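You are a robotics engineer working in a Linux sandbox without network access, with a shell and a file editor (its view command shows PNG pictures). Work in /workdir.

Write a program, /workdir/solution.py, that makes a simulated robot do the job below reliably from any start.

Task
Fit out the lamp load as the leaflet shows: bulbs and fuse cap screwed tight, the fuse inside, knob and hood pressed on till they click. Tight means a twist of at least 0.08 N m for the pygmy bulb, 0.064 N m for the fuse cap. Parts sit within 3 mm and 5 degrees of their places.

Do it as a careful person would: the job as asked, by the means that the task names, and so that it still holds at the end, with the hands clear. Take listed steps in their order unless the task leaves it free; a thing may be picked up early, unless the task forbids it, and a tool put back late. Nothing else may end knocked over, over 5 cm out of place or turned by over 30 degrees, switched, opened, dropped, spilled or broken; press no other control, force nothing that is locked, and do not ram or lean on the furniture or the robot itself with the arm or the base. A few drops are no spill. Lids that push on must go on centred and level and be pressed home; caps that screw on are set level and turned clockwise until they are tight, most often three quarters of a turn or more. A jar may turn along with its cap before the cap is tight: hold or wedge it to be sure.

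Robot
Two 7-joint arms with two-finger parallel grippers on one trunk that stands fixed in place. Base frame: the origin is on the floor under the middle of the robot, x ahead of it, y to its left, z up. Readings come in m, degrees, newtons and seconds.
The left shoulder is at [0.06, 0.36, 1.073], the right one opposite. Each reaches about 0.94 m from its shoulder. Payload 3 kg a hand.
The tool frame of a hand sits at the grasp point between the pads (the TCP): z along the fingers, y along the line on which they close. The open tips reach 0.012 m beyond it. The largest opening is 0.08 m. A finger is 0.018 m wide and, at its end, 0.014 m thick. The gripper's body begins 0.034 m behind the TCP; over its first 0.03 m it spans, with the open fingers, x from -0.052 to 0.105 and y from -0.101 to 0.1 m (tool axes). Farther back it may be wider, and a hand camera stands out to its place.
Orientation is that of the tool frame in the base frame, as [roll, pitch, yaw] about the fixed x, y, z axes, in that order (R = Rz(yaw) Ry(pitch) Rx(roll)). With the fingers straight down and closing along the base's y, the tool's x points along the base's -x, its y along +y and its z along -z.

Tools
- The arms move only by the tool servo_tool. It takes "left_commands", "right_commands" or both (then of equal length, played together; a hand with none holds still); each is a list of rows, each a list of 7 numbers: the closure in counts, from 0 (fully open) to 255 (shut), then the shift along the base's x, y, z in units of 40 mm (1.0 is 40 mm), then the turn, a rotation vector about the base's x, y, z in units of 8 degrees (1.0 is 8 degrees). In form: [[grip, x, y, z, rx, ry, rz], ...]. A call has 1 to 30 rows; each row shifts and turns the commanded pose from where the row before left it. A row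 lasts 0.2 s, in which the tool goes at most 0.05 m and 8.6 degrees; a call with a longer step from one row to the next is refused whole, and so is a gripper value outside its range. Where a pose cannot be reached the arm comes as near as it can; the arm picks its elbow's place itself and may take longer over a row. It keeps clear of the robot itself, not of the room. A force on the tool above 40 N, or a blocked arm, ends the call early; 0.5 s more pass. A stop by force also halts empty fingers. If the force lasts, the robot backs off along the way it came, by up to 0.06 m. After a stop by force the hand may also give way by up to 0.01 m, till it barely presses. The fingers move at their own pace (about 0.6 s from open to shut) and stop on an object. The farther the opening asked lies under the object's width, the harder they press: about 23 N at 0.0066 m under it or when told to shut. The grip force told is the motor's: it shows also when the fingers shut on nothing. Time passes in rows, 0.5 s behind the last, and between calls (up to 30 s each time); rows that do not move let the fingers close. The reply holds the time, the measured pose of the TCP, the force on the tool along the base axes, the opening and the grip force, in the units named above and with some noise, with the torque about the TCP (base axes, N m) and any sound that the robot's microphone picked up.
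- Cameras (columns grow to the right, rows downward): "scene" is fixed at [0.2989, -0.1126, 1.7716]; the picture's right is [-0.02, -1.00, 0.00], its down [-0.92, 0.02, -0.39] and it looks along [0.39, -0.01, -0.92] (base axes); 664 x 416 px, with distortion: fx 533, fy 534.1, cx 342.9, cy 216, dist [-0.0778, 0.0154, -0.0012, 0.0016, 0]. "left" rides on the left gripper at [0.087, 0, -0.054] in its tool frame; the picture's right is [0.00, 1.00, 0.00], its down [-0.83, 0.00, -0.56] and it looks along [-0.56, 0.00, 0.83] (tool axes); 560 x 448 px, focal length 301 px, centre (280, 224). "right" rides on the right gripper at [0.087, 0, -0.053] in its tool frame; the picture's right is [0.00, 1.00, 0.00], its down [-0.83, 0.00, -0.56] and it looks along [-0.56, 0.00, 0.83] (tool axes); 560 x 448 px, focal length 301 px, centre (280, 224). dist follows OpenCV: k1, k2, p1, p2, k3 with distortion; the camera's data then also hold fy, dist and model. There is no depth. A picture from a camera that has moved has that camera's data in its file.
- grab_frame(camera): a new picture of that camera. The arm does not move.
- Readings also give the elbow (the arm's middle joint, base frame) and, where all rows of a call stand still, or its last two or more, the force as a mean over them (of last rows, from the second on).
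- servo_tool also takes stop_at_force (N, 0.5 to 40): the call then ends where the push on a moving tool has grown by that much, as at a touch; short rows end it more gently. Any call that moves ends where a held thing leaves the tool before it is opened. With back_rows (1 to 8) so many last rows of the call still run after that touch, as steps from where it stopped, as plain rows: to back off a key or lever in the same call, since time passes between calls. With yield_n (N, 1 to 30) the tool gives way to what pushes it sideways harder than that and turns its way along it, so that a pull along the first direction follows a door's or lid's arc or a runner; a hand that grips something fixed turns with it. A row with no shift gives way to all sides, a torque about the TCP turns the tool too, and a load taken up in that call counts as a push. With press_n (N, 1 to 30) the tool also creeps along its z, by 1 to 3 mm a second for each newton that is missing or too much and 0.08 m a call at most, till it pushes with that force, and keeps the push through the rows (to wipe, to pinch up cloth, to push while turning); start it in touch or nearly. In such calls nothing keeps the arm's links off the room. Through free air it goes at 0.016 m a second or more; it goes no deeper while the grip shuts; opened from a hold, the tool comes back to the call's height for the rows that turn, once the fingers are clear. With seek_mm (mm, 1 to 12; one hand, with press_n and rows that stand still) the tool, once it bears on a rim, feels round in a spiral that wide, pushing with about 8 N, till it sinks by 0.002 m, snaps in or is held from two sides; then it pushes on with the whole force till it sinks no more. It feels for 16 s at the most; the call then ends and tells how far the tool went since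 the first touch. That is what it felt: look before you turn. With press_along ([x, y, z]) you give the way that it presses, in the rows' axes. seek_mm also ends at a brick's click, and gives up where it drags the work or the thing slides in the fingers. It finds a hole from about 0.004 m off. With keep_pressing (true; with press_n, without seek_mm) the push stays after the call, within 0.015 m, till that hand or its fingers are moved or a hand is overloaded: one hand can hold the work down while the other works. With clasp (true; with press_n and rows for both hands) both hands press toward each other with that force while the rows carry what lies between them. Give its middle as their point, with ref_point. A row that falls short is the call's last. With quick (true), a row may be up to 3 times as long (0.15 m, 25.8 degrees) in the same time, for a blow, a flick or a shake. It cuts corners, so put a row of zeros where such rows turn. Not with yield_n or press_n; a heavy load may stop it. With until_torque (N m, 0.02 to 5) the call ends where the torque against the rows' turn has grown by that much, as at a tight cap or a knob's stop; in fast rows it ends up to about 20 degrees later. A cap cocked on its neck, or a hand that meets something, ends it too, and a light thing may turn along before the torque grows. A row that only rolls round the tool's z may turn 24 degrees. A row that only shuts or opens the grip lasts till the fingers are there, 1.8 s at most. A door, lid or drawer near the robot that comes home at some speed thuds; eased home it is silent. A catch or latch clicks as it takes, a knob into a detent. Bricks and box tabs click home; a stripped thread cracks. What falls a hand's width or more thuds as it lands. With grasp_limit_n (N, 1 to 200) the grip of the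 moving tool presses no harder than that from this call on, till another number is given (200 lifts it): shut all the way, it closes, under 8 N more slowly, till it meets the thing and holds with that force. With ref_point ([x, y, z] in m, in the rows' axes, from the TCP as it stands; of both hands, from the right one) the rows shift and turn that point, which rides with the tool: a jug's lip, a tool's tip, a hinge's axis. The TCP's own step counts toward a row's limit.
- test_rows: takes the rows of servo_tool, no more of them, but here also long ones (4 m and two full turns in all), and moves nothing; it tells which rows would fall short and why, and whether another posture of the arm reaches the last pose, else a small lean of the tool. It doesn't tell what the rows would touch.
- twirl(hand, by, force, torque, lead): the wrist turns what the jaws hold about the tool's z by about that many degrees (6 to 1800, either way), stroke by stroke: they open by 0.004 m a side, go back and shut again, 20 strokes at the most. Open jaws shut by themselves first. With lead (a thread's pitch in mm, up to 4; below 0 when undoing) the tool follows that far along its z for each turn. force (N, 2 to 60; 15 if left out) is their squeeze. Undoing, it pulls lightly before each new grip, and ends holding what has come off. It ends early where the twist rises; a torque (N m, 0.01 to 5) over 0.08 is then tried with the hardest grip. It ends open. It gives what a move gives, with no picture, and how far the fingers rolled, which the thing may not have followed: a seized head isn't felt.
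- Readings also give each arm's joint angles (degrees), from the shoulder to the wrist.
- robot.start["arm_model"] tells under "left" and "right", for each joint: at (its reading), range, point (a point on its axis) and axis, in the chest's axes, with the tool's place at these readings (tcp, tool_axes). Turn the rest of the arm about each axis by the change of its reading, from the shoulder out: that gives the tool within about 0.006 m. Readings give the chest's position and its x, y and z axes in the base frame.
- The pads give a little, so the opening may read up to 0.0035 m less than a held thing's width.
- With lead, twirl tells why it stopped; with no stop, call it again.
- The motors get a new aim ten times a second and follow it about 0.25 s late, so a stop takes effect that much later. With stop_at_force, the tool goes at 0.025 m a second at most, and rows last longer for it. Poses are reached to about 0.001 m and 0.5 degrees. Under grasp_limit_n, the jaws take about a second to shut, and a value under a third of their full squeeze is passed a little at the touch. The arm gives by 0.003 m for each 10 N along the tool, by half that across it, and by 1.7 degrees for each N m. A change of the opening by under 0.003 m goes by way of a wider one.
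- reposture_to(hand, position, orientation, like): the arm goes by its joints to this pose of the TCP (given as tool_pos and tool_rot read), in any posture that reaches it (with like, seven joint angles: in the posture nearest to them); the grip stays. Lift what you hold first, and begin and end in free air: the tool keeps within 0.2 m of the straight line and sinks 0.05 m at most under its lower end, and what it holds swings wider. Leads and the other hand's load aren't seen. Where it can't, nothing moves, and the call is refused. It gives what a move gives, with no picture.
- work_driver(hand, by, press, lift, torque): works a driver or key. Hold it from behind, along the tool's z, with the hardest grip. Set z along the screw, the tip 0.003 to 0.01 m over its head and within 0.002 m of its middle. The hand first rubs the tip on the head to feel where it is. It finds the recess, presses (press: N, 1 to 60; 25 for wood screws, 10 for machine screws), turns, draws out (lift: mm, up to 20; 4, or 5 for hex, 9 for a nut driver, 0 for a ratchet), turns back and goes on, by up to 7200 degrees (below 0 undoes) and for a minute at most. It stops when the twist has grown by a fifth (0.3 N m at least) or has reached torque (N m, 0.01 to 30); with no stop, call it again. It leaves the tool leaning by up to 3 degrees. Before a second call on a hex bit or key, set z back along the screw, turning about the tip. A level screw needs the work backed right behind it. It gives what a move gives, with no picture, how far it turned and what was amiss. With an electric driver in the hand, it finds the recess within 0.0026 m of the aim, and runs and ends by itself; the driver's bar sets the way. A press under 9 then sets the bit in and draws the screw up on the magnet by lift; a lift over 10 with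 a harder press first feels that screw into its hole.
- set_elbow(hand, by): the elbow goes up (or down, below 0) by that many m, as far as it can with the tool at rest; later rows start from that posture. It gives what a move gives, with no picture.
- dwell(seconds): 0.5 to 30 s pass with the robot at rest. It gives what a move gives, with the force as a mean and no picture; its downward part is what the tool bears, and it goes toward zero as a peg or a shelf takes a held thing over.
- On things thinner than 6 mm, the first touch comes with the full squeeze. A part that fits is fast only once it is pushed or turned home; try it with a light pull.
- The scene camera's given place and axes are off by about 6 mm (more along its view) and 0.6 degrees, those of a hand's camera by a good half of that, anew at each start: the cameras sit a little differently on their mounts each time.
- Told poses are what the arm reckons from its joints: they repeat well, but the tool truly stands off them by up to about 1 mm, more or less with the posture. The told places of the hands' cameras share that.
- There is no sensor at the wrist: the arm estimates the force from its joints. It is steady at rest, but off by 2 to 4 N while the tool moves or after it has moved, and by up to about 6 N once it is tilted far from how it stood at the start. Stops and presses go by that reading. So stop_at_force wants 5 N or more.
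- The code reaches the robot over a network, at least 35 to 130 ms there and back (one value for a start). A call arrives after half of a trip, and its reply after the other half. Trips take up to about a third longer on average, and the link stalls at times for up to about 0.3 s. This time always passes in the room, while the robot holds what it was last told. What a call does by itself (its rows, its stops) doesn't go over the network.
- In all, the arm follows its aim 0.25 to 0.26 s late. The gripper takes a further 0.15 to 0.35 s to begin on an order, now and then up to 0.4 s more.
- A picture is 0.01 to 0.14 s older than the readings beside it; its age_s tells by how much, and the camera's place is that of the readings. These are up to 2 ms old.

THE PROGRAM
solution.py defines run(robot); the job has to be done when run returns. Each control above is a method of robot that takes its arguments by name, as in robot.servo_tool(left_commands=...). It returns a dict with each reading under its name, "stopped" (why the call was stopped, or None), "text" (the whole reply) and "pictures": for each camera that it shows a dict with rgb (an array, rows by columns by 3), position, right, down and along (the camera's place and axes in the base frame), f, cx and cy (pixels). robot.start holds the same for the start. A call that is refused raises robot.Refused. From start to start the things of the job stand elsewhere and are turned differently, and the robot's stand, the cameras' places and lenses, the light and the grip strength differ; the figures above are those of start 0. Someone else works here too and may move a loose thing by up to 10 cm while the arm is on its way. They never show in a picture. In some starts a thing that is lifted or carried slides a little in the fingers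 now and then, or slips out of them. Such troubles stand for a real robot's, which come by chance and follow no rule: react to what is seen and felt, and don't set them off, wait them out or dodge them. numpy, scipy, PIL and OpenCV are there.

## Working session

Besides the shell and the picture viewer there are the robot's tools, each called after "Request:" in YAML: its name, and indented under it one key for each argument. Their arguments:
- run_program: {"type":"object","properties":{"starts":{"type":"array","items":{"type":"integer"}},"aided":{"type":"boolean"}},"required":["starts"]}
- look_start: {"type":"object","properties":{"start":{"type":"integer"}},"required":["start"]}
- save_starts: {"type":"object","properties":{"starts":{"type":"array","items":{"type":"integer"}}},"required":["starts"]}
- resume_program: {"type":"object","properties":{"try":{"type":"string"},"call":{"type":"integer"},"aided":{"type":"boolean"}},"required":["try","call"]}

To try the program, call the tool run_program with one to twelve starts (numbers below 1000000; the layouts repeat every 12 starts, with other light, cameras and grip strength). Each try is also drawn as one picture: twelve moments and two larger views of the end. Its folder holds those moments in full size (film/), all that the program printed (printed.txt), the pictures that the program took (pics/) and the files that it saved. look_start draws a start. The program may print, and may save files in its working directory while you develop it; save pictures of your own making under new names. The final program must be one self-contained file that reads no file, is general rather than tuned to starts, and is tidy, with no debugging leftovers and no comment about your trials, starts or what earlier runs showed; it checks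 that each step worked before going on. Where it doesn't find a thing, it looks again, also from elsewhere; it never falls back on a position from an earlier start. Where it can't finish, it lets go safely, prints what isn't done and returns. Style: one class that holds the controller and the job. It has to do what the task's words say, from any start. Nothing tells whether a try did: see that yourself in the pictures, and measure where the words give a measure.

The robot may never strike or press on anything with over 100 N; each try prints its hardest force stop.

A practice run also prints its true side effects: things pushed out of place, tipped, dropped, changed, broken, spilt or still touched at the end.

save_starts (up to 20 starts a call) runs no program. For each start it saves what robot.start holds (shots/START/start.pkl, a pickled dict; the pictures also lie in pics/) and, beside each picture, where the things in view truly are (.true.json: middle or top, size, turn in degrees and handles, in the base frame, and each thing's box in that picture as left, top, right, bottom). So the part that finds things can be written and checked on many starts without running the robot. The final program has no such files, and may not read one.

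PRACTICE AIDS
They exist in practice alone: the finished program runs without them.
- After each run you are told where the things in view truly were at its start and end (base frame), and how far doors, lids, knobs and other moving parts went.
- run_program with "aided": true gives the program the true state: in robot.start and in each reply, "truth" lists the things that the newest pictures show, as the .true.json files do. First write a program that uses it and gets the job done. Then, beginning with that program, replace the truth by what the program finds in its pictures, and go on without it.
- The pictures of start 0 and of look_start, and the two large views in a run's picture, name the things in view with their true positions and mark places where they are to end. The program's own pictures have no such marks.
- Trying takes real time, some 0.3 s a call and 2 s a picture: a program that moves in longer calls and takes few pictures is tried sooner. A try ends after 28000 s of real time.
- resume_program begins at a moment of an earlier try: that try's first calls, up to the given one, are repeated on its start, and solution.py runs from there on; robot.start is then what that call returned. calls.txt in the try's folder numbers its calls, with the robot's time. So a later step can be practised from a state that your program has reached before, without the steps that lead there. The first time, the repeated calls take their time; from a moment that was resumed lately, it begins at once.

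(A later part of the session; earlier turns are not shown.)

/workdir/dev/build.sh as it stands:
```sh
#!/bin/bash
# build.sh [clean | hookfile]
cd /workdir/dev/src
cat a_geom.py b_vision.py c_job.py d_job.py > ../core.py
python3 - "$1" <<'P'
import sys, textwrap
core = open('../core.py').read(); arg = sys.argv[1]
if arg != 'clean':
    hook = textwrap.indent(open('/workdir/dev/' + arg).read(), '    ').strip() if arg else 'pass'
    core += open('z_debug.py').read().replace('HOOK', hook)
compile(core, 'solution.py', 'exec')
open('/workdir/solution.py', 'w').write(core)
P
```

Request:
run_program:
  starts: [35,47,59]
  aided: true

```text
start 35: the program ran to its end; ended at 143 s after 63 calls; force stops 0; side effects: none; picture: runs/042_start35/film.png
truly, at the start (base frame, m): slim fuse middle [0.843, 0.196, 0.76], turned -91.0 degrees; pygmy bulb middle [0.702, 0.199, 0.771], turned -91.0 degrees; pygmy bulb middle [0.749, 0.198, 0.771], turned -91.0 degrees; pygmy bulb middle [0.796, 0.197, 0.771], turned -91.0 degrees; fuse cap middle [0.684, 0.086, 0.753], turned -103.0 degrees; cream knob middle [0.712, 0.008, 0.749], turned -88.0 degrees; amber hood middle [0.809, -0.099, 0.78], turned 6.0 degrees; soldering iron middle [0.66, 0.5, 0.802], turned 0.0 degrees; iron cord middle [0.658, 0.429, 0.767]; iron rest middle [0.671, 0.5, 0.789], turned -90.0 degrees; bulb rack middle [0.772, 0.198, 0.748], turned -91.0 degrees; lamp load case middle [0.795, 0.06, 0.772], turned -90.0 degrees; brass wool middle [0.7, 0.6, 0.783], slid to -0.0 (shut 0.0, open 0.012); brass wool pot middle [0.7, 0.6, 0.775], turned -90.0 degrees
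truly, at the end (base frame, m): slim fuse middle [0.843, 0.196, 0.76], turned -91.0 degrees; pygmy bulb middle [0.702, 0.199, 0.771], turned -91.0 degrees; pygmy bulb middle [0.749, 0.198, 0.771], turned -91.0 degrees; pygmy bulb middle [0.796, 0.197, 0.771], turned -91.0 degrees; fuse cap middle [0.684, 0.086, 0.753], turned -103.0 degrees; cream knob middle [0.712, 0.008, 0.749], turned -88.0 degrees; amber hood middle [0.817, 0.06, 0.817], turned -90.0 degrees; soldering iron middle [0.66, 0.5, 0.802], turned 0.0 degrees; iron cord middle [0.658, 0.429, 0.767]; iron rest middle [0.671, 0.5, 0.789], turned -90.0 degrees
truly, parts that move: brass wool slides from 0 (shut) to 12 (open) mm: -0 at the start, -0 to -0 on the way, -0 at the end; top drawer unit drawer slides from 0 (shut) to 485 (open) mm: 0 at the start, 0 to 0 on the way, 0 at the end
t 143 wall 238 calls 63

start 47: the program ran to its end; ended at 224 s after 94 calls; force stops 0; side effects: none; picture: runs/042_start47/film.png
truly, at the start (base frame, m): slim fuse middle [0.843, 0.196, 0.76], turned -91.0 degrees; pygmy bulb middle [0.702, 0.2, 0.771], turned -91.0 degrees; pygmy bulb middle [0.749, 0.198, 0.771], turned -91.0 degrees; pygmy bulb middle [0.796, 0.197, 0.771], turned -91.0 degrees; fuse cap middle [0.684, 0.086, 0.753], turned -103.0 degrees; cream knob middle [0.712, 0.008, 0.749], turned -88.0 degrees; amber hood middle [0.809, -0.099, 0.78], turned 6.0 degrees; iron cord middle [0.658, 0.429, 0.767]; soldering iron middle [0.66, 0.5, 0.802], turned 0.0 degrees; bulb rack middle [0.772, 0.198, 0.748], turned -91.0 degrees; iron rest middle [0.67, 0.5, 0.789], turned -90.0 degrees; lamp load case middle [0.795, 0.06, 0.772], turned -90.0 degrees; temperature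 dial middle [0.836, 0.499, 0.79], turned to 0.0 degrees (shut 0.0, open 240.0); brass wool middle [0.7, 0.6, 0.783], slid to -0.0 (shut 0.0, open 0.012); brass wool pot middle [0.7, 0.6, 0.775], turned -90.0 degrees; soldering station switch middle [0.855, 0.553, 0.798], slid to 0.0 (shut 0.0, open 0.01)
truly, at the end (base frame, m): slim fuse middle [0.843, 0.196, 0.76], turned -91.0 degrees; pygmy bulb middle [0.702, 0.2, 0.771], turned -91.0 degrees; pygmy bulb middle [0.749, 0.198, 0.771], turned -91.0 degrees; pygmy bulb middle [0.796, 0.197, 0.771], turned -91.0 degrees; fuse cap middle [0.684, 0.086, 0.753], turned -103.0 degrees; cream knob middle [0.712, 0.008, 0.749], turned -88.0 degrees; amber hood middle [0.817, 0.06, 0.817], turned -90.0 degrees; soldering iron middle [0.66, 0.5, 0.802], turned 0.0 degrees; iron cord middle [0.658, 0.429, 0.767]; iron rest middle [0.67, 0.5, 0.789], turned -90.0 degrees
truly, parts that move: temperature dial turns from 0 (shut) to 240 (open) degrees: 0 at the start, 0 to 0 on the way, 0 at the end; brass wool slides from 0 (shut) to 12 (open) mm: -0 at the start, -0 to -0 on the way, -0 at the end; soldering station switch slides from 0 (shut) to 10 (open) mm: 0 at the start, 0 to 0 on the way, 0 at the end; top drawer unit drawer slides from 0 (shut) to 485 (open) mm: 0 at the start, 0 to 0 on the way, 0 at the end; top middle parts cabinet drawer slides from 0 (shut) to 125 (open) mm: 0 at the start, 0 to 0 on the way, 0 at the end; middle right parts cabinet drawer slides from 0 (shut) to 125 (open) mm: 0 at the start, 0 to 0 on the way, 0 at the end; bottom right parts cabinet drawer slides from 0 (shut) to 125 (open) mm: 0 at the start, 0 to 0 on the way, 0 at the end
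t 224 wall 368 calls 94

start 59: the program ran to its end; ended at 227 s after 92 calls; force stops 0; side effects: none; picture: runs/042_start59/film.png
truly, at the start (base frame, m): slim fuse middle [0.843, 0.196, 0.76], turned -91.0 degrees; pygmy bulb middle [0.702, 0.199, 0.771], turned -91.0 degrees; pygmy bulb middle [0.749, 0.198, 0.771], turned -91.0 degrees; pygmy bulb middle [0.796, 0.197, 0.771], turned -91.0 degrees; fuse cap middle [0.684, 0.086, 0.753], turned -103.0 degrees; cream knob middle [0.712, 0.008, 0.749], turned -88.0 degrees; amber hood middle [0.809, -0.099, 0.78], turned 6.0 degrees; soldering iron middle [0.66, 0.5, 0.802], turned 0.0 degrees; iron cord middle [0.658, 0.429, 0.767]; iron rest middle [0.671, 0.5, 0.789], turned -90.0 degrees; leaflet middle [0.87, -0.384, 0.873], turned -88.0 degrees
truly, at the end (base frame, m): pygmy bulb middle [0.702, 0.199, 0.771], turned -91.0 degrees; pygmy bulb middle [0.749, 0.198, 0.771], turned -91.0 degrees; pygmy bulb middle [0.796, 0.197, 0.771], turned -91.0 degrees; fuse cap middle [0.684, 0.086, 0.753], turned -103.0 degrees; cream knob middle [0.712, 0.008, 0.749], turned -88.0 degrees; amber hood middle [0.817, 0.06, 0.817], turned -90.0 degrees; soldering iron middle [0.66, 0.5, 0.802], turned 0.0 degrees; iron cord middle [0.658, 0.429, 0.767]; iron rest middle [0.671, 0.5, 0.789], turned -90.0 degrees
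truly, parts that move: top drawer unit drawer slides from 0 (shut) to 485 (open) mm: 0 at the start, 0 to 0 on the way, 0 at the end; bottom right parts cabinet drawer slides from 0 (shut) to 125 (open) mm: 0 at the start, 0 to 0 on the way, 0 at the end; middle right parts cabinet drawer slides from 0 (shut) to 125 (open) mm: 0 at the start, 0 to 0 on the way, 0 at the end; top middle parts cabinet drawer slides from 0 (shut) to 125 (open) mm: 0 at the start, 0 to 0 on the way, 0 at the end
t 227 wall 365 calls 92
```

```bash
cd /workdir/dev; python3 ev.py 042; for s in 35 47 59; do echo "== $s"; grep -v "^ track \|grab_frame" /workdir/runs/042_start$s/log.txt | grep -A4 "repos\|lift_hood\|put_down\|leant" | cut -c1-210 | head -60; done
```

```text
042_start35 END 143s wall 238 [T   snaps 1
     #26 survey hood: track hood -> False err(5.1 15.2 -1.0)
042_start47 END 224s wall 368 [T  {'survey hood': 2, 'pick hood': 2, 'lift_hood': 2, 'withdraw': 2, 'put_down hood': 1} snaps 1
     #26 survey hood: track hood -> False err(-79.0 5.9 -1.2)
     #34 survey hood: track hood -> False err(-79.0 5.9 -1.2)
     #34 search hood err(0.5 0.3 -1.0)tilt 0
     #51 put_down hood: (708.0 -101.8 842.2) 'stopped in row 10 (right hand): the held thing left the tool; the com
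     #63 search hood err(0.5 -0.0 -0.9)tilt 0
042_start59 END 227s wall 365 [T  {'survey hood': 2, 'pick hood': 2, 'lift_hood': 2, 'withdraw': 2, 'put_down hood': 1} snaps 1
     #26 survey hood: track hood -> False err(-80.9 5.6 -2.0)
     #34 survey hood: track hood -> False err(-80.9 5.6 -2.0)
     #34 search hood err(-0.3 0.3 -2.1)tilt 0
     #64 search hood err(-0.4 0.3 -1.9)tilt 0
== 35
   #2 4s reposR0 {'hand': 'right', 'position': [0.4399, -0.36, 1.083], 'orientation': [180, 0, 180], 'like': [20.2, 3.0, 4.5, 115.1, -0.3, 61.9, 24.9]} (440.6 -360.1 1083.1) 0/0 F 0.9 0.1 -1.2 Mz -0.03 E(-28 -3
>> find_case  #2 4s wall 4
   #3 8s servo14  (636.2 60.9 1078.5) -5/0 F 1.5 0.8 0.0 Mz -0.13 E(237 294 1339) w80.0 0.1 off -0.0 0.4 -0.1|-0.1 -0.0 0.1 
   #5 12s servo16  (717.5 78.7 953.4) -0/35 F 0.7 1.3 -0.9 Mz 0.03 E(299 275 1279) w80.0 0.1 off 0.0 0.6 -0.2|0.0 0.3 -0.3 
   #7 16s servo15  (726.0 84.2 875.6) 22/-20 F 0.1 1.0 2.4 Mz 0.02 E(309 298 1275) w80.0 0.0 off -0.1 0.1 0.4|0.2 -0.1 -0.1 
--
   #14 56s repos0 {'hand': 'left', 'position': [0.4399, 0.36, 1.083], 'orientation': [180, 0, 180], 'like': [0.6, -14.3, 4.8, 135.5, 1.4, 58.8, 4.5]} (439.4 360.3 1083.0) 0/0 F 1.5 -0.2 0.0 Mz -0.09 E(-29 355 1
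 plan_pick hood -> None  (900.0 -105.0 739.0) h6.2 t0.1  err(90.9 -6.0 -1.0) true yaw 6.0 tilt 0 
 plan_pick hood -> None  (900.0 -95.0 739.0) h6.2 t0.1  err(90.9 4.0 -1.0) true yaw 6.0 tilt 0 
 plan_pick hood -> None  (900.0 -88.0 739.0) h6.2 t0.1  err(90.9 11.0 -1.0) true yaw 6.0 tilt 0 
 plan_pick hood ->   (890.0 -105.0 739.0) h6.2 t0.1  err(80.9 -6.0 -1.0) true yaw 6.0 tilt 0 
--
   #24 80s reposR0 {'hand': 'right', 'position': [0.4399, -0.36, 1.083], 'orientation': [180, 0, 180], 'like': [20.2, 3.0, 4.5, 115.1, -0.3, 61.9, 24.9]} (439.9 -360.2 1082.7) 0/0 F -0.7 -0.2 -1.2 Mz 0.11 E(-29
>> survey hood #24 80s wall 145
   #25 84s servo16  (626.3 50.4 1065.4) -5/-0 F 1.8 1.5 0.0 Mz 0.05 E(236 294 1340) w80.0 0.1 off -0.1 -0.1 0.3|0.2 -0.1 -0.2 
   #27 88s servo15  (716.5 80.0 953.1) 0/35 F 0.0 1.3 -0.4 Mz 0.02 E(299 278 1280) w80.0 0.1 off -0.3 0.4 0.6|0.0 0.0 -0.1 
   #29 91s servo15  (725.1 85.8 874.2) 22/-20 F 0.0 -0.4 1.3 Mz 0.04 E(310 301 1275) w80.0 0.1 off -0.2 0.2 0.1|0.2 -0.2 -0.1 
--
>> lift_hood  #42 111s wall 185
   #43 112s servo3  (780.5 -117.0 833.3) 40/6 F 1.3 -0.7 -0.5 Mz 0.06 E(318 163 1109) w52.8 43.0 off -0.4 0.4 0.2|-0.0 0.3 0.1 
 track_in_hand hood -> True 1.00/136 0.80/131 (805.4 -114.2 763.1) h5.8 t0.1 inhand (25.4 -0.0 69.9) h0.0 t140.2 err(1.5 0.9 -0.9) true yaw 6.0 tilt 0 rel(23.6 1.7 -29.2) 
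>> set_in hood #44 112s wall 189
   #45 116s servo18  (816.5 84.8 924.8) 40/-90 F -0.1 0.1 -1.1 Mz 0.09 E(381 405 1117) w52.8 42.8 off -0.3 0.0 0.3|-0.1 -0.1 -0.2 
--
   #63 143s repos0 {'hand': 'left', 'position': [0.4399, 0.36, 1.083], 'orientation': [180, 0, 180], 'like': [0.6, -14.3, 4.8, 135.5, 1.4, 58.8, 4.5]} (439.9 359.7 1083.4) 0/-0 F 0.8 1.2 0.1 Mz -0.07 E(-29 356 
END 143s wall 238 [True, True, True, True, True, True, np.True_]
== 47
   #2 4s reposR0 {'hand': 'right', 'position': [0.44, -0.36019999999999996, 1.0828], 'orientation': [180, 0, 180], 'like': [19.0, 12.2, 4.5, 106.6, -1.1, 61.3, 24.0]} (440.1 -360.7 1082.6) -0/0 F -0.4 1.6 -1.1 
>> find_case  #2 4s wall 4
   #3 7s servo12  (636.3 59.6 1079.2) -5/0 F -0.4 -1.0 -0.2 Mz -0.06 E(233 288 1340) w80.0 0.1 off -0.1 0.4 0.4|-0.1 -0.3 0.1 
   #5 11s servo16  (718.3 80.7 951.6) -0/35 F -0.4 -0.5 -1.0 Mz -0.16 E(296 267 1279) w80.0 0.0 off -0.3 1.1 0.3|-0.1 0.0 0.0 
   #7 15s servo15  (726.1 86.0 873.1) 22/-20 F 0.7 -2.6 -1.8 Mz -0.12 E(307 291 1276) w80.0 0.0 off -0.2 0.3 0.3|-0.2 -0.1 0.0 
--
   #14 59s repos0 {'hand': 'left', 'position': [0.44, 0.3598, 1.0828], 'orientation': [180, 0, 180], 'like': [5.4, 5.0, 2.2, 121.0, -0.2, 54.0, 7.7]} (440.4 359.1 1082.8) -0/0 F 2.2 -1.9 2.1 Mz 0.11 E(-27 362 1
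 plan_pick hood -> None  (900.0 -105.0 738.8) h5.7 t0.1  err(91.0 -6.0 -1.2) true yaw 6.0 tilt 0 
 plan_pick hood -> None  (900.0 -95.0 738.8) h5.7 t0.1  err(91.0 4.0 -1.2) true yaw 6.0 tilt 0 
 plan_pick hood -> None  (900.0 -88.0 738.8) h5.7 t0.1  err(91.0 11.0 -1.2) true yaw 6.0 tilt 0 
 plan_pick hood ->   (890.0 -105.0 738.8) h5.7 t0.1  err(81.0 -6.0 -1.2) true yaw 6.0 tilt 0 
--
   #24 82s reposR0 {'hand': 'right', 'position': [0.44, -0.36019999999999996, 1.0828], 'orientation': [180, 0, 180], 'like': [19.0, 12.2, 4.5, 106.6, -1.1, 61.3, 24.0]} (440.0 -360.6 1082.8) -0/-0 F 0.4 -1.0 -1
>> survey hood #24 82s wall 148
   #25 86s servo16  (625.7 50.5 1065.6) -5/0 F 1.6 -0.9 -0.9 Mz -0.11 E(233 291 1341) w80.0 0.2 off -0.6 0.9 0.3|0.1 -0.2 -0.0 
   #27 90s servo15  (716.8 80.1 952.5) 0/35 F 0.8 -1.1 0.0 Mz -0.14 E(298 274 1280) w80.0 0.0 off -0.3 1.1 -0.2|0.1 -0.0 -0.3 
   #29 94s servo15  (724.0 85.9 874.4) 22/-20 F 0.6 -2.5 0.2 Mz -0.06 E(308 298 1276) w80.0 0.1 off -0.8 0.8 0.2|0.0 0.0 -0.0 
--
   #36 121s repos0 {'hand': 'left', 'position': [0.44, 0.3598, 1.0828], 'orientation': [180, 0, 180], 'like': [5.4, 5.0, 2.2, 121.0, -0.2, 54.0, 7.7]} (439.5 359.7 1082.8) 0/-0 F 0.9 -2.8 1.3 Mz 0.03 E(-29 362 
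 plan_pick hood ->   (889.5 -104.7 739.0) h5.7 t0.0  err(0.5 0.3 -1.0) true yaw 6.0 tilt 0 
   #37 125s servoR18  (627.4 50.3 1063.6) -5/0 F 0.2 1.1 -1.5 Mz 0.14 E(272 -252 1296) w79.8 0.0 off -0.3 -0.5 -0.2|-0.1 -0.0 0.1 
>> pick hood #38 125s wall 212
   #39 129s servoR16  (824.7 -111.4 854.4) 50/6 F -0.6 0.4 1.1 Mz 0.12 E(329 -209 1180) w66.8 0.1 off -0.2 -0.2 0.4|-0.0 -0.0 -0.1 
--
>> lift_hood  #48 138s wall 228
   #49 139s servoR3  (824.0 -109.2 836.3) 50/6 F -2.0 1.1 -1.0 Mz 0.09 E(329 -199 1163) w52.7 42.3 off 0.1 0.6 0.2|-0.1 -0.1 0.1 
 track_in_hand hood -> True 0.98/200 0.99/200 (888.8 -102.5 766.2) h4.8 t0.5 inhand (13.5 0.3 95.3) h0.5 t130.2 err(-0.5 1.5 -0.8) true yaw 5.0 tilt 0 rel(64.5 4.8 -30.5) 
>> withdraw  #50 139s wall 232
>> put_down hood #50 139s wall 232
   #51 142s servoR15  (708.0 -101.8 842.2) 50/2 F -2.2 0.3 1.7 Mz 0.19 E(233 -106 1182) w0.0 30.0 off 62.1 -0.9 1.0|0.3 -0.1 2.0 ['stopped in row 10 (right hand): the held thing left the tool; the commanded pos
   #52 145s servoR16  (541.5 -103.8 1082.0) -0/0 F -0.2 1.8 -0.9 Mz 0.21 E(129 -323 1390) w79.8 0.0 off 1.5 -2.0 -0.8|-0.1 0.2 0.0 
   #53 147s reposR0 {'hand': 'right', 'position': [0.44, -0.36019999999999996, 1.0828], 'orientation': [180, 0, 180], 'like': [19.0, 12.2, 4.5, 106.6, -1.1, 61.3, 24.0]} (439.6 -360.4 1082.4) 0/0 F -0.1 2.3 -0.
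>> survey hood #53 147s wall 241
   #54 151s servo16  (626.1 49.5 1065.9) -5/0 F 1.4 -0.8 -0.7 Mz -0.01 E(234 291 1341) w80.0 0.1 off -0.2 -0.1 0.6|-0.1 -0.2 0.1 
   #56 155s servo15  (717.3 79.3 952.8) 0/35 F 1.0 0.0 -0.6 Mz 0.06 E(298 274 1280) w80.0 0.0 off 0.2 0.3 0.1|-0.1 -0.1 -0.0 
   #58 158s servo15  (725.0 85.3 874.3) 22/-20 F 1.6 -1.6 1.0 Mz 0.02 E(309 298 1276) w80.0 0.1 off 0.2 0.2 0.1|0.1 0.2 -0.0 
--
>> lift_hood  #71 190s wall 302
   #72 191s servo3  (797.3 -106.4 833.1) 45/5 F -1.4 -1.9 -2.5 Mz -0.15 E(318 162 1101) w52.7 42.7 off -0.1 0.5 -0.3|0.0 0.2 0.2 
 track_in_hand hood -> True 1.00/200 1.00/200 (852.1 -101.9 762.4) h4.7 t0.2 inhand (10.3 -0.2 88.9) h-0.0 t135.3 err(1.2 0.1 -0.6) true yaw 4.0 tilt 0 rel(53.7 4.4 -30.0) 
>> set_in hood #73 191s wall 306
   #74 196s servo20  (816.6 114.9 924.5) 44/-90 F -2.4 -1.7 -0.6 Mz -0.01 E(376 438 1101) w52.7 42.3 off 0.0 0.1 -0.6|0.1 -0.1 0.0 
--
   #94 224s repos0 {'hand': 'left', 'position': [0.44, 0.3598, 1.0828], 'orientation': [180, 0, 180], 'like': [5.4, 5.0, 2.2, 121.0, -0.2, 54.0, 7.7]} (440.1 359.8 1082.6) 0/0 F 0.3 -1.1 0.4 Mz 0.15 E(-28 362 1
END 224s wall 368 [True, True, True, True, True, True, np.True_]
== 59
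   #2 4s reposR0 {'hand': 'right', 'position': [0.44, -0.36, 1.0829], 'orientation': [180, 0, 180], 'like': [12.8, -4.0, 5.0, 128.3, 0.5, 55.7, 17.6]} (440.0 -360.3 1082.9) 0/-0 F 0.7 0.5 0.5 Mz 0.07 E(-28 -352
>> find_case  #2 4s wall 4
   #3 8s servo14  (636.1 60.2 1079.0) -5/0 F 0.2 2.0 0.0 Mz 0.16 E(237 293 1339) w80.0 0.1 off -0.1 0.2 0.5|0.1 0.0 0.1 
   #5 12s servo16  (712.0 80.8 954.4) 0/35 F -0.9 0.4 2.9 Mz 0.18 E(294 275 1285) w80.0 0.2 off -0.2 0.5 0.4|-0.1 -0.2 0.2 
   #7 15s servo15  (720.5 87.1 875.4) 22/-20 F 2.3 0.3 2.4 Mz -0.13 E(306 298 1279) w80.0 0.0 off -0.2 0.6 -0.2|-0.0 -0.1 -0.0 
--
   #14 59s repos0 {'hand': 'left', 'position': [0.44, 0.36, 1.0829], 'orientation': [180, 0, 180], 'like': [2.6, -19.4, 3.9, 135.8, 1.5, 63.6, 5.6]} (441.1 359.7 1083.0) 0/-0 F 1.9 -0.9 1.7 Mz -0.14 E(-27 347 1
 plan_pick hood -> None  (900.0 -105.0 738.0) h5.8 t0.1  err(91.0 -5.9 -2.0) true yaw 6.0 tilt 0 
 plan_pick hood -> None  (900.0 -95.0 738.0) h5.8 t0.1  err(91.0 4.1 -2.0) true yaw 6.0 tilt 0 
 plan_pick hood -> None  (900.0 -88.0 738.0) h5.8 t0.1  err(91.0 11.1 -2.0) true yaw 6.0 tilt 0 
 plan_pick hood ->   (890.0 -105.0 738.0) h5.8 t0.1  err(81.0 -5.9 -2.0) true yaw 6.0 tilt 0 
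--
   #24 82s reposR0 {'hand': 'right', 'position': [0.44, -0.36, 1.0829], 'orientation': [180, 0, 180], 'like': [12.8, -4.0, 5.0, 128.3, 0.5, 55.7, 17.6]} (439.8 -360.2 1082.4) 0/0 F -1.3 0.8 -0.1 Mz 0.1 E(-29 -3
>> survey hood #24 82s wall 147
   #25 87s servo16  (624.3 50.3 1064.4) -5/0 F 0.2 0.0 1.7 Mz -0.11 E(236 298 1341) w80.0 0.2 off -1.1 0.2 0.0|-0.4 -0.0 0.3 
   #27 91s servo15  (714.4 80.4 951.7) 0/35 F -0.2 0.5 0.6 Mz -0.01 E(299 283 1282) w80.0 0.1 off -1.6 1.0 -0.2|-0.2 -0.3 0.2 
   #29 95s servo15  (723.3 86.2 873.7) 22/-20 F 2.4 0.8 1.9 Mz -0.13 E(311 307 1275) w80.0 0.0 off -1.3 0.6 0.2|-0.1 0.1 -0.0 
--
   #36 121s repos0 {'hand': 'left', 'position': [0.44, 0.36, 1.0829], 'orientation': [180, 0, 180], 'like': [2.6, -19.4, 3.9, 135.8, 1.5, 63.6, 5.6]} (439.6 359.7 1082.8) 0/-0 F 3.9 0.5 -0.4 Mz -0.03 E(-29 348 
 plan_pick hood ->   (889.7 -104.8 737.9) h5.4 t0.0  err(-0.3 0.3 -2.1) true yaw 6.0 tilt 0 
   #37 125s servoR18  (624.4 50.3 1063.7) -5/-0 F -0.9 -1.0 0.8 Mz 0.11 E(270 -253 1299) w79.7 0.1 off 0.3 0.5 0.5|0.2 -0.0 -0.1 
>> pick hood #38 125s wall 208
   #39 129s servoR16  (825.1 -110.5 853.4) 50/5 F -3.1 0.7 0.6 Mz 0.01 E(329 -208 1179) w66.7 0.1 off 0.1 0.4 0.5|0.2 0.0 0.0 
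--
>> lift_hood  #46 136s wall 222
   #47 138s servoR4  (827.5 -111.9 840.5) 50/6 F -1.7 0.8 -2.2 Mz -0.22 E(333 -208 1168) w52.7 38.3 off -0.5 0.3 -0.1|0.2 0.0 0.2 
 track_in_hand hood -> True 0.66/200 0.99/200 (892.5 -105.8 771.2) h5.9 t0.6 inhand (11.6 -0.3 93.5) h-0.2 t130.7 err(3.1 -0.8 -0.8) true yaw 6.0 tilt 0 rel(60.2 7.2 -28.3) 
>> withdraw  #48 138s wall 226
>> put_down hood #48 138s wall 226
   #49 142s servoR16  (645.7 -99.9 838.7) 49/-0 F -1.5 0.7 -0.4 Mz -0.05 E(179 -79 1188) w52.7 37.7 off -0.2 -0.0 0.1|0.2 0.0 0.3 
   #50 146s servoR16 {'stop_at_force': 7} (646.2 -100.0 809.3) 50/-0 F 0.0 -0.2 4.4 Mz 0.05 E(183 -70 1160) w52.7 38.2 off 0.3 -0.1 1.2|0.1 -0.2 0.2 
   #51 147s servoR1  (645.9 -100.0 809.3) 49/-0 F -1.5 0.2 1.5 Mz -0.06 E(183 -70 1160) w66.7 0.0 off 0.0 -0.1 1.2|0.2 -0.1 0.3 
   #52 148s servoR5  (645.5 -99.8 852.8) 49/-0 F -2.3 0.0 -0.8 Mz -0.09 E(177 -84 1203) w66.7 0.1 off -0.4 0.1 -0.3|0.2 -0.1 0.3 
--
   #54 155s reposR0 {'hand': 'right', 'position': [0.44, -0.36, 1.0829], 'orientation': [180, 0, 180], 'like': [12.8, -4.0, 5.0, 128.3, 0.5, 55.7, 17.6]} (439.9 -359.9 1082.6) 0/0 F -0.3 -0.3 2.1 Mz 0.11 E(-29 
>> survey hood #54 155s wall 250
   #55 158s servo16  (625.9 50.0 1064.8) -5/0 F 0.6 -0.6 2.2 Mz -0.14 E(238 297 1340) w80.0 0.1 off 0.5 -0.1 0.4|-0.2 0.2 0.4 
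   #57 162s servo15  (716.3 79.5 951.8) 0/35 F 1.2 0.3 2.9 Mz -0.04 E(300 282 1280) w80.0 0.1 off 0.3 0.1 -0.1|-0.3 -0.2 0.1 
   #59 166s servo15  (724.6 85.7 873.4) 22/-20 F 0.9 0.4 1.6 Mz -0.06 E(312 306 1274) w80.0 0.1 off 0.0 0.1 -0.1|-0.2 0.2 0.3 
--
>> lift_hood  #72 198s wall 311
   #73 199s servo3  (693.6 -98.0 832.3) 30/0 F 1.8 1.0 0.8 Mz -0.15 E(307 193 1207) w52.7 38.0 off -0.4 0.0 0.0|-0.1 -0.1 0.2 
 track_in_hand hood -> True 1.00/106 1.00/104 (708.3 -98.1 762.1) h-0.2 t0.2 inhand (21.8 -0.0 68.2) h0.2 t150.0 err(0.5 -0.1 -1.9) true yaw 0.0 tilt 0 rel(14.7 0.0 -28.0) 
>> set_in hood #74 199s wall 315
   #75 203s servo18  (816.2 74.7 923.1) 30/-89 F 1.2 -0.7 0.1 Mz 0.0 E(380 369 1136) w52.7 38.0 off -0.4 0.1 -0.5|0.0 0.0 0.4 
--
   #92 227s repos0 {'hand': 'left', 'position': [0.44, 0.36, 1.0829], 'orientation': [180, 0, 180], 'like': [2.6, -19.4, 3.9, 135.8, 1.5, 63.6, 5.6]} (439.8 359.9 1082.9) 0/0 F 1.9 0.9 1.8 Mz -0.05 E(-29 349 13
END 227s wall 365 [True, True, True, True, True, True, np.True_]
```

```bash
cd /workdir/dev; cp -r src old/src_v3b; ./build.sh h_lay.py
```

```text
(no output)
```

Request:
run_program:
  starts: [33,34,36,38]
  aided: true

```text
start 33: the program ran to its end; ended at 709 s after 366 calls; force stops 0; side effects: none; picture: runs/043_start33/film.png
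truly, at the start (base frame, m): slim fuse middle [0.841, 0.243, 0.76], turned -92.0 degrees; pygmy bulb middle [0.7, 0.247, 0.771], turned -92.0 degrees; pygmy bulb middle [0.747, 0.245, 0.771], turned -92.0 degrees; pygmy bulb middle [0.794, 0.244, 0.771], turned -92.0 degrees; fuse cap middle [0.709, 0.158, 0.753], turned -88.0 degrees; cream knob middle [0.685, 0.052, 0.749], turned -103.0 degrees; amber hood middle [0.781, -0.099, 0.78], turned -8.0 degrees; soldering iron middle [0.66, 0.5, 0.802], turned 0.0 degrees; iron cord middle [0.658, 0.429, 0.767]; iron rest middle [0.67, 0.5, 0.789], turned -90.0 degrees; bulb rack middle [0.77, 0.245, 0.748], turned -92.0 degrees; brass wool middle [0.7, 0.6, 0.783], slid to -0.0 (shut 0.0, open 0.012); brass wool pot middle [0.7, 0.6, 0.775], turned -90.0 degrees; temperature dial middle [0.836, 0.499, 0.79], turned to 0.0 degrees (shut 0.0, open 240.0); lamp load case middle [0.795, 0.06, 0.772], turned -90.0 degrees; soldering station switch middle [0.855, 0.553, 0.798], slid to 0.0 (shut 0.0, open 0.01)
truly, at the end (base frame, m): pygmy bulb middle [0.817, 0.016, 0.822], turned 171.0 degrees; pygmy bulb middle [0.819, 0.104, 0.822], turned -146.0 degrees; pygmy bulb middle [0.818, 0.06, 0.823], turned -167.0 degrees; fuse cap middle [0.768, 0.119, 0.804], turned -134.0 degrees; cream knob middle [0.766, 0.003, 0.79], turned -61.0 degrees; amber hood middle [0.818, 0.06, 0.817], turned -91.0 degrees; soldering iron middle [0.66, 0.5, 0.802], turned 0.0 degrees; iron cord middle [0.658, 0.429, 0.767]; iron rest middle [0.67, 0.5, 0.789], turned -90.0 degrees
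truly, parts that move: brass wool slides from 0 (shut) to 12 (open) mm: -0 at the start, -0 to -0 on the way, -0 at the end; temperature dial turns from 0 (shut) to 240 (open) degrees: 0 at the start, 0 to 0 on the way, 0 at the end; soldering station switch slides from 0 (shut) to 10 (open) mm: 0 at the start, 0 to 0 on the way, 0 at the end; top drawer unit drawer slides from 0 (shut) to 485 (open) mm: 0 at the start, 0 to 0 on the way, 0 at the end; middle drawer unit drawer slides from 0 (shut) to 485 (open) mm: 0 at the start, 0 to 0 on the way, 0 at the end
t 709 wall 1108 calls 366

start 34: the program ran to its end; ended at 750 s after 377 calls; force stops 0; side effects: none; picture: runs/043_start34/film.png
truly, at the start (base frame, m): slim fuse middle [0.853, 0.213, 0.76], turned -85.0 degrees; pygmy bulb middle [0.713, 0.2, 0.771], turned -85.0 degrees; pygmy bulb middle [0.76, 0.204, 0.771], turned -85.0 degrees; pygmy bulb middle [0.807, 0.209, 0.771], turned -85.0 degrees; fuse cap middle [0.667, 0.139, 0.753], turned -90.0 degrees; cream knob middle [0.689, 0.059, 0.749], turned -55.0 degrees; amber hood middle [0.82, -0.088, 0.78], turned -1.0 degrees; iron cord middle [0.658, 0.429, 0.767]; soldering iron middle [0.66, 0.5, 0.802], turned 0.0 degrees; iron rest middle [0.671, 0.5, 0.789], turned -90.0 degrees; leaflet middle [0.81, -0.384, 0.873], turned -91.0 degrees; bulb rack middle [0.783, 0.207, 0.748], turned -85.0 degrees
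truly, at the end (base frame, m): slim fuse middle [0.67, -0.059, 0.743], turned 148.0 degrees; pygmy bulb middle [0.818, 0.016, 0.822], turned -139.0 degrees; pygmy bulb middle [0.818, 0.104, 0.822], turned -143.0 degrees; pygmy bulb middle [0.818, 0.06, 0.823], turned -142.0 degrees; fuse cap middle [0.767, 0.118, 0.804], turned -156.0 degrees; cream knob middle [0.766, 0.002, 0.79], turned -34.0 degrees; amber hood middle [0.818, 0.06, 0.817], turned -90.0 degrees; soldering iron middle [0.66, 0.5, 0.802], turned 0.0 degrees; iron cord middle [0.658, 0.429, 0.767]; iron rest middle [0.671, 0.5, 0.789], turned -90.0 degrees; leaflet middle [0.81, -0.384, 0.873], turned -91.0 degrees
truly, parts that move: top drawer unit drawer slides from 0 (shut) to 485 (open) mm: 0 at the start, 0 to 0 on the way, 0 at the end; top middle parts cabinet drawer slides from 0 (shut) to 125 (open) mm: 0 at the start, 0 to 0 on the way, 0 at the end; top right parts cabinet drawer slides from 0 (shut) to 125 (open) mm: 0 at the start, 0 to 0 on the way, 0 at the end; middle drawer unit drawer slides from 0 (shut) to 485 (open) mm: 0 at the start, 0 to 0 on the way, 0 at the end; middle middle parts cabinet drawer slides from 0 (shut) to 125 (open) mm: 0 at the start, 0 to 0 on the way, 0 at the end; bottom left parts cabinet drawer slides from 0 (shut) to 125 (open) mm: 0 at the start, 0 to 0 on the way, 0 at the end
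FAILED the fuse cannot be gripped where it is
t 750 wall 1144 calls 377

start 36: the program ran to its end; ended at 660 s after 339 calls; force stops 0; side effects: none; picture: runs/043_start36/film.png
truly, at the start (base frame, m): slim fuse middle [0.837, 0.224, 0.76], turned -88.0 degrees; pygmy bulb middle [0.696, 0.218, 0.771], turned -88.0 degrees; pygmy bulb middle [0.743, 0.22, 0.771], turned -88.0 degrees; pygmy bulb middle [0.79, 0.222, 0.771], turned -88.0 degrees; fuse cap middle [0.681, 0.076, 0.753], turned -95.0 degrees; cream knob middle [0.687, -0.016, 0.749], turned -91.0 degrees; amber hood middle [0.751, -0.105, 0.78], turned 11.0 degrees; iron cord middle [0.658, 0.429, 0.767]; soldering iron middle [0.66, 0.5, 0.802], turned 0.0 degrees; bulb rack middle [0.766, 0.221, 0.748], turned -88.0 degrees; iron rest middle [0.67, 0.5, 0.789], turned -90.0 degrees; lamp load case middle [0.795, 0.06, 0.772], turned -90.0 degrees
truly, at the end (base frame, m): pygmy bulb middle [0.817, 0.016, 0.822], turned -104.0 degrees; pygmy bulb middle [0.818, 0.104, 0.822], turned -144.0 degrees; pygmy bulb middle [0.818, 0.06, 0.823], turned -117.0 degrees; fuse cap middle [0.767, 0.119, 0.804], turned -155.0 degrees; cream knob middle [0.766, 0.003, 0.79], turned 111.0 degrees; amber hood middle [0.818, 0.06, 0.817], turned -90.0 degrees; soldering iron middle [0.66, 0.5, 0.802], turned 0.0 degrees; iron cord middle [0.658, 0.429, 0.767]; iron rest middle [0.67, 0.5, 0.789], turned -90.0 degrees
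truly, parts that move: top drawer unit drawer slides from 0 (shut) to 485 (open) mm: 0 at the start, 0 to 0 on the way, 0 at the end; temperature dial turns from 0 (shut) to 240 (open) degrees: 0 at the start, 0 to 0 on the way, 0 at the end; soldering station switch slides from 0 (shut) to 10 (open) mm: 0 at the start, 0 to 0 on the way, 0 at the end; middle drawer unit drawer slides from 0 (shut) to 485 (open) mm: 0 at the start, 0 to 0 on the way, 0 at the end
t 660 wall 1017 calls 339

start 38: the program ran to its end; ended at 646 s after 339 calls; force stops 0; side effects: none; picture: runs/043_start38/film.png
truly, at the start (base frame, m): slim fuse middle [0.868, 0.24, 0.76], turned -84.0 degrees; pygmy bulb middle [0.727, 0.226, 0.771], turned -84.0 degrees; pygmy bulb middle [0.774, 0.231, 0.771], turned -84.0 degrees; pygmy bulb middle [0.821, 0.235, 0.771], turned -84.0 degrees; fuse cap middle [0.706, 0.172, 0.753], turned -79.0 degrees; cream knob middle [0.661, 0.031, 0.749], turned -114.0 degrees; amber hood middle [0.77, -0.112, 0.78], turned -3.0 degrees; soldering iron middle [0.66, 0.5, 0.802], turned 0.0 degrees; iron cord middle [0.658, 0.429, 0.767]; lamp load case middle [0.795, 0.06, 0.772], turned -90.0 degrees; iron rest middle [0.67, 0.5, 0.789], turned -90.0 degrees; leaflet middle [0.899, -0.383, 0.873], turned -90.0 degrees; brass wool middle [0.7, 0.6, 0.783], slid to -0.0 (shut 0.0, open 0.012); bulb rack middle [0.797, 0.233, 0.748], turned -84.0 degrees; brass wool pot middle [0.7, 0.6, 0.775], turned -90.0 degrees; film capacitor middle [1.083, -0.098, 0.923], turned -107.0 degrees
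truly, at the end (base frame, m): pygmy bulb middle [0.817, 0.017, 0.822], turned -134.0 degrees; pygmy bulb middle [0.818, 0.105, 0.822], turned -142.0 degrees; pygmy bulb middle [0.818, 0.061, 0.823], turned -49.0 degrees; fuse cap middle [0.767, 0.119, 0.803], turned -102.0 degrees; cream knob middle [0.766, 0.003, 0.79], turned 102.0 degrees; amber hood middle [0.818, 0.061, 0.817], turned -91.0 degrees; soldering iron middle [0.66, 0.5, 0.802], turned 0.0 degrees; iron cord middle [0.658, 0.429, 0.767]; iron rest middle [0.67, 0.5, 0.789], turned -90.0 degrees
truly, parts that move: brass wool slides from 0 (shut) to 12 (open) mm: -0 at the start, -0 to -0 on the way, -0 at the end; temperature dial turns from 0 (shut) to 240 (open) degrees: 0 at the start, 0 to 0 on the way, 0 at the end; top drawer unit drawer slides from 0 (shut) to 485 (open) mm: 0 at the start, 0 to 0 on the way, 0 at the end; soldering station switch slides from 0 (shut) to 10 (open) mm: 0 at the start, 0 to 0 on the way, 0 at the end; middle drawer unit drawer slides from 0 (shut) to 485 (open) mm: 0 at the start, 0 to 0 on the way, 0 at the end; bottom left parts cabinet drawer slides from 0 (shut) to 125 (open) mm: 0 at the start, 0 to 0 on the way, 0 at the end; middle left parts cabinet drawer slides from 0 (shut) to 125 (open) mm: 0 at the start, 0 to 0 on the way, 0 at the end; top middle parts cabinet drawer slides from 0 (shut) to 125 (open) mm: 0 at the start, 0 to 0 on the way, 0 at the end
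t 646 wall 975 calls 339
```

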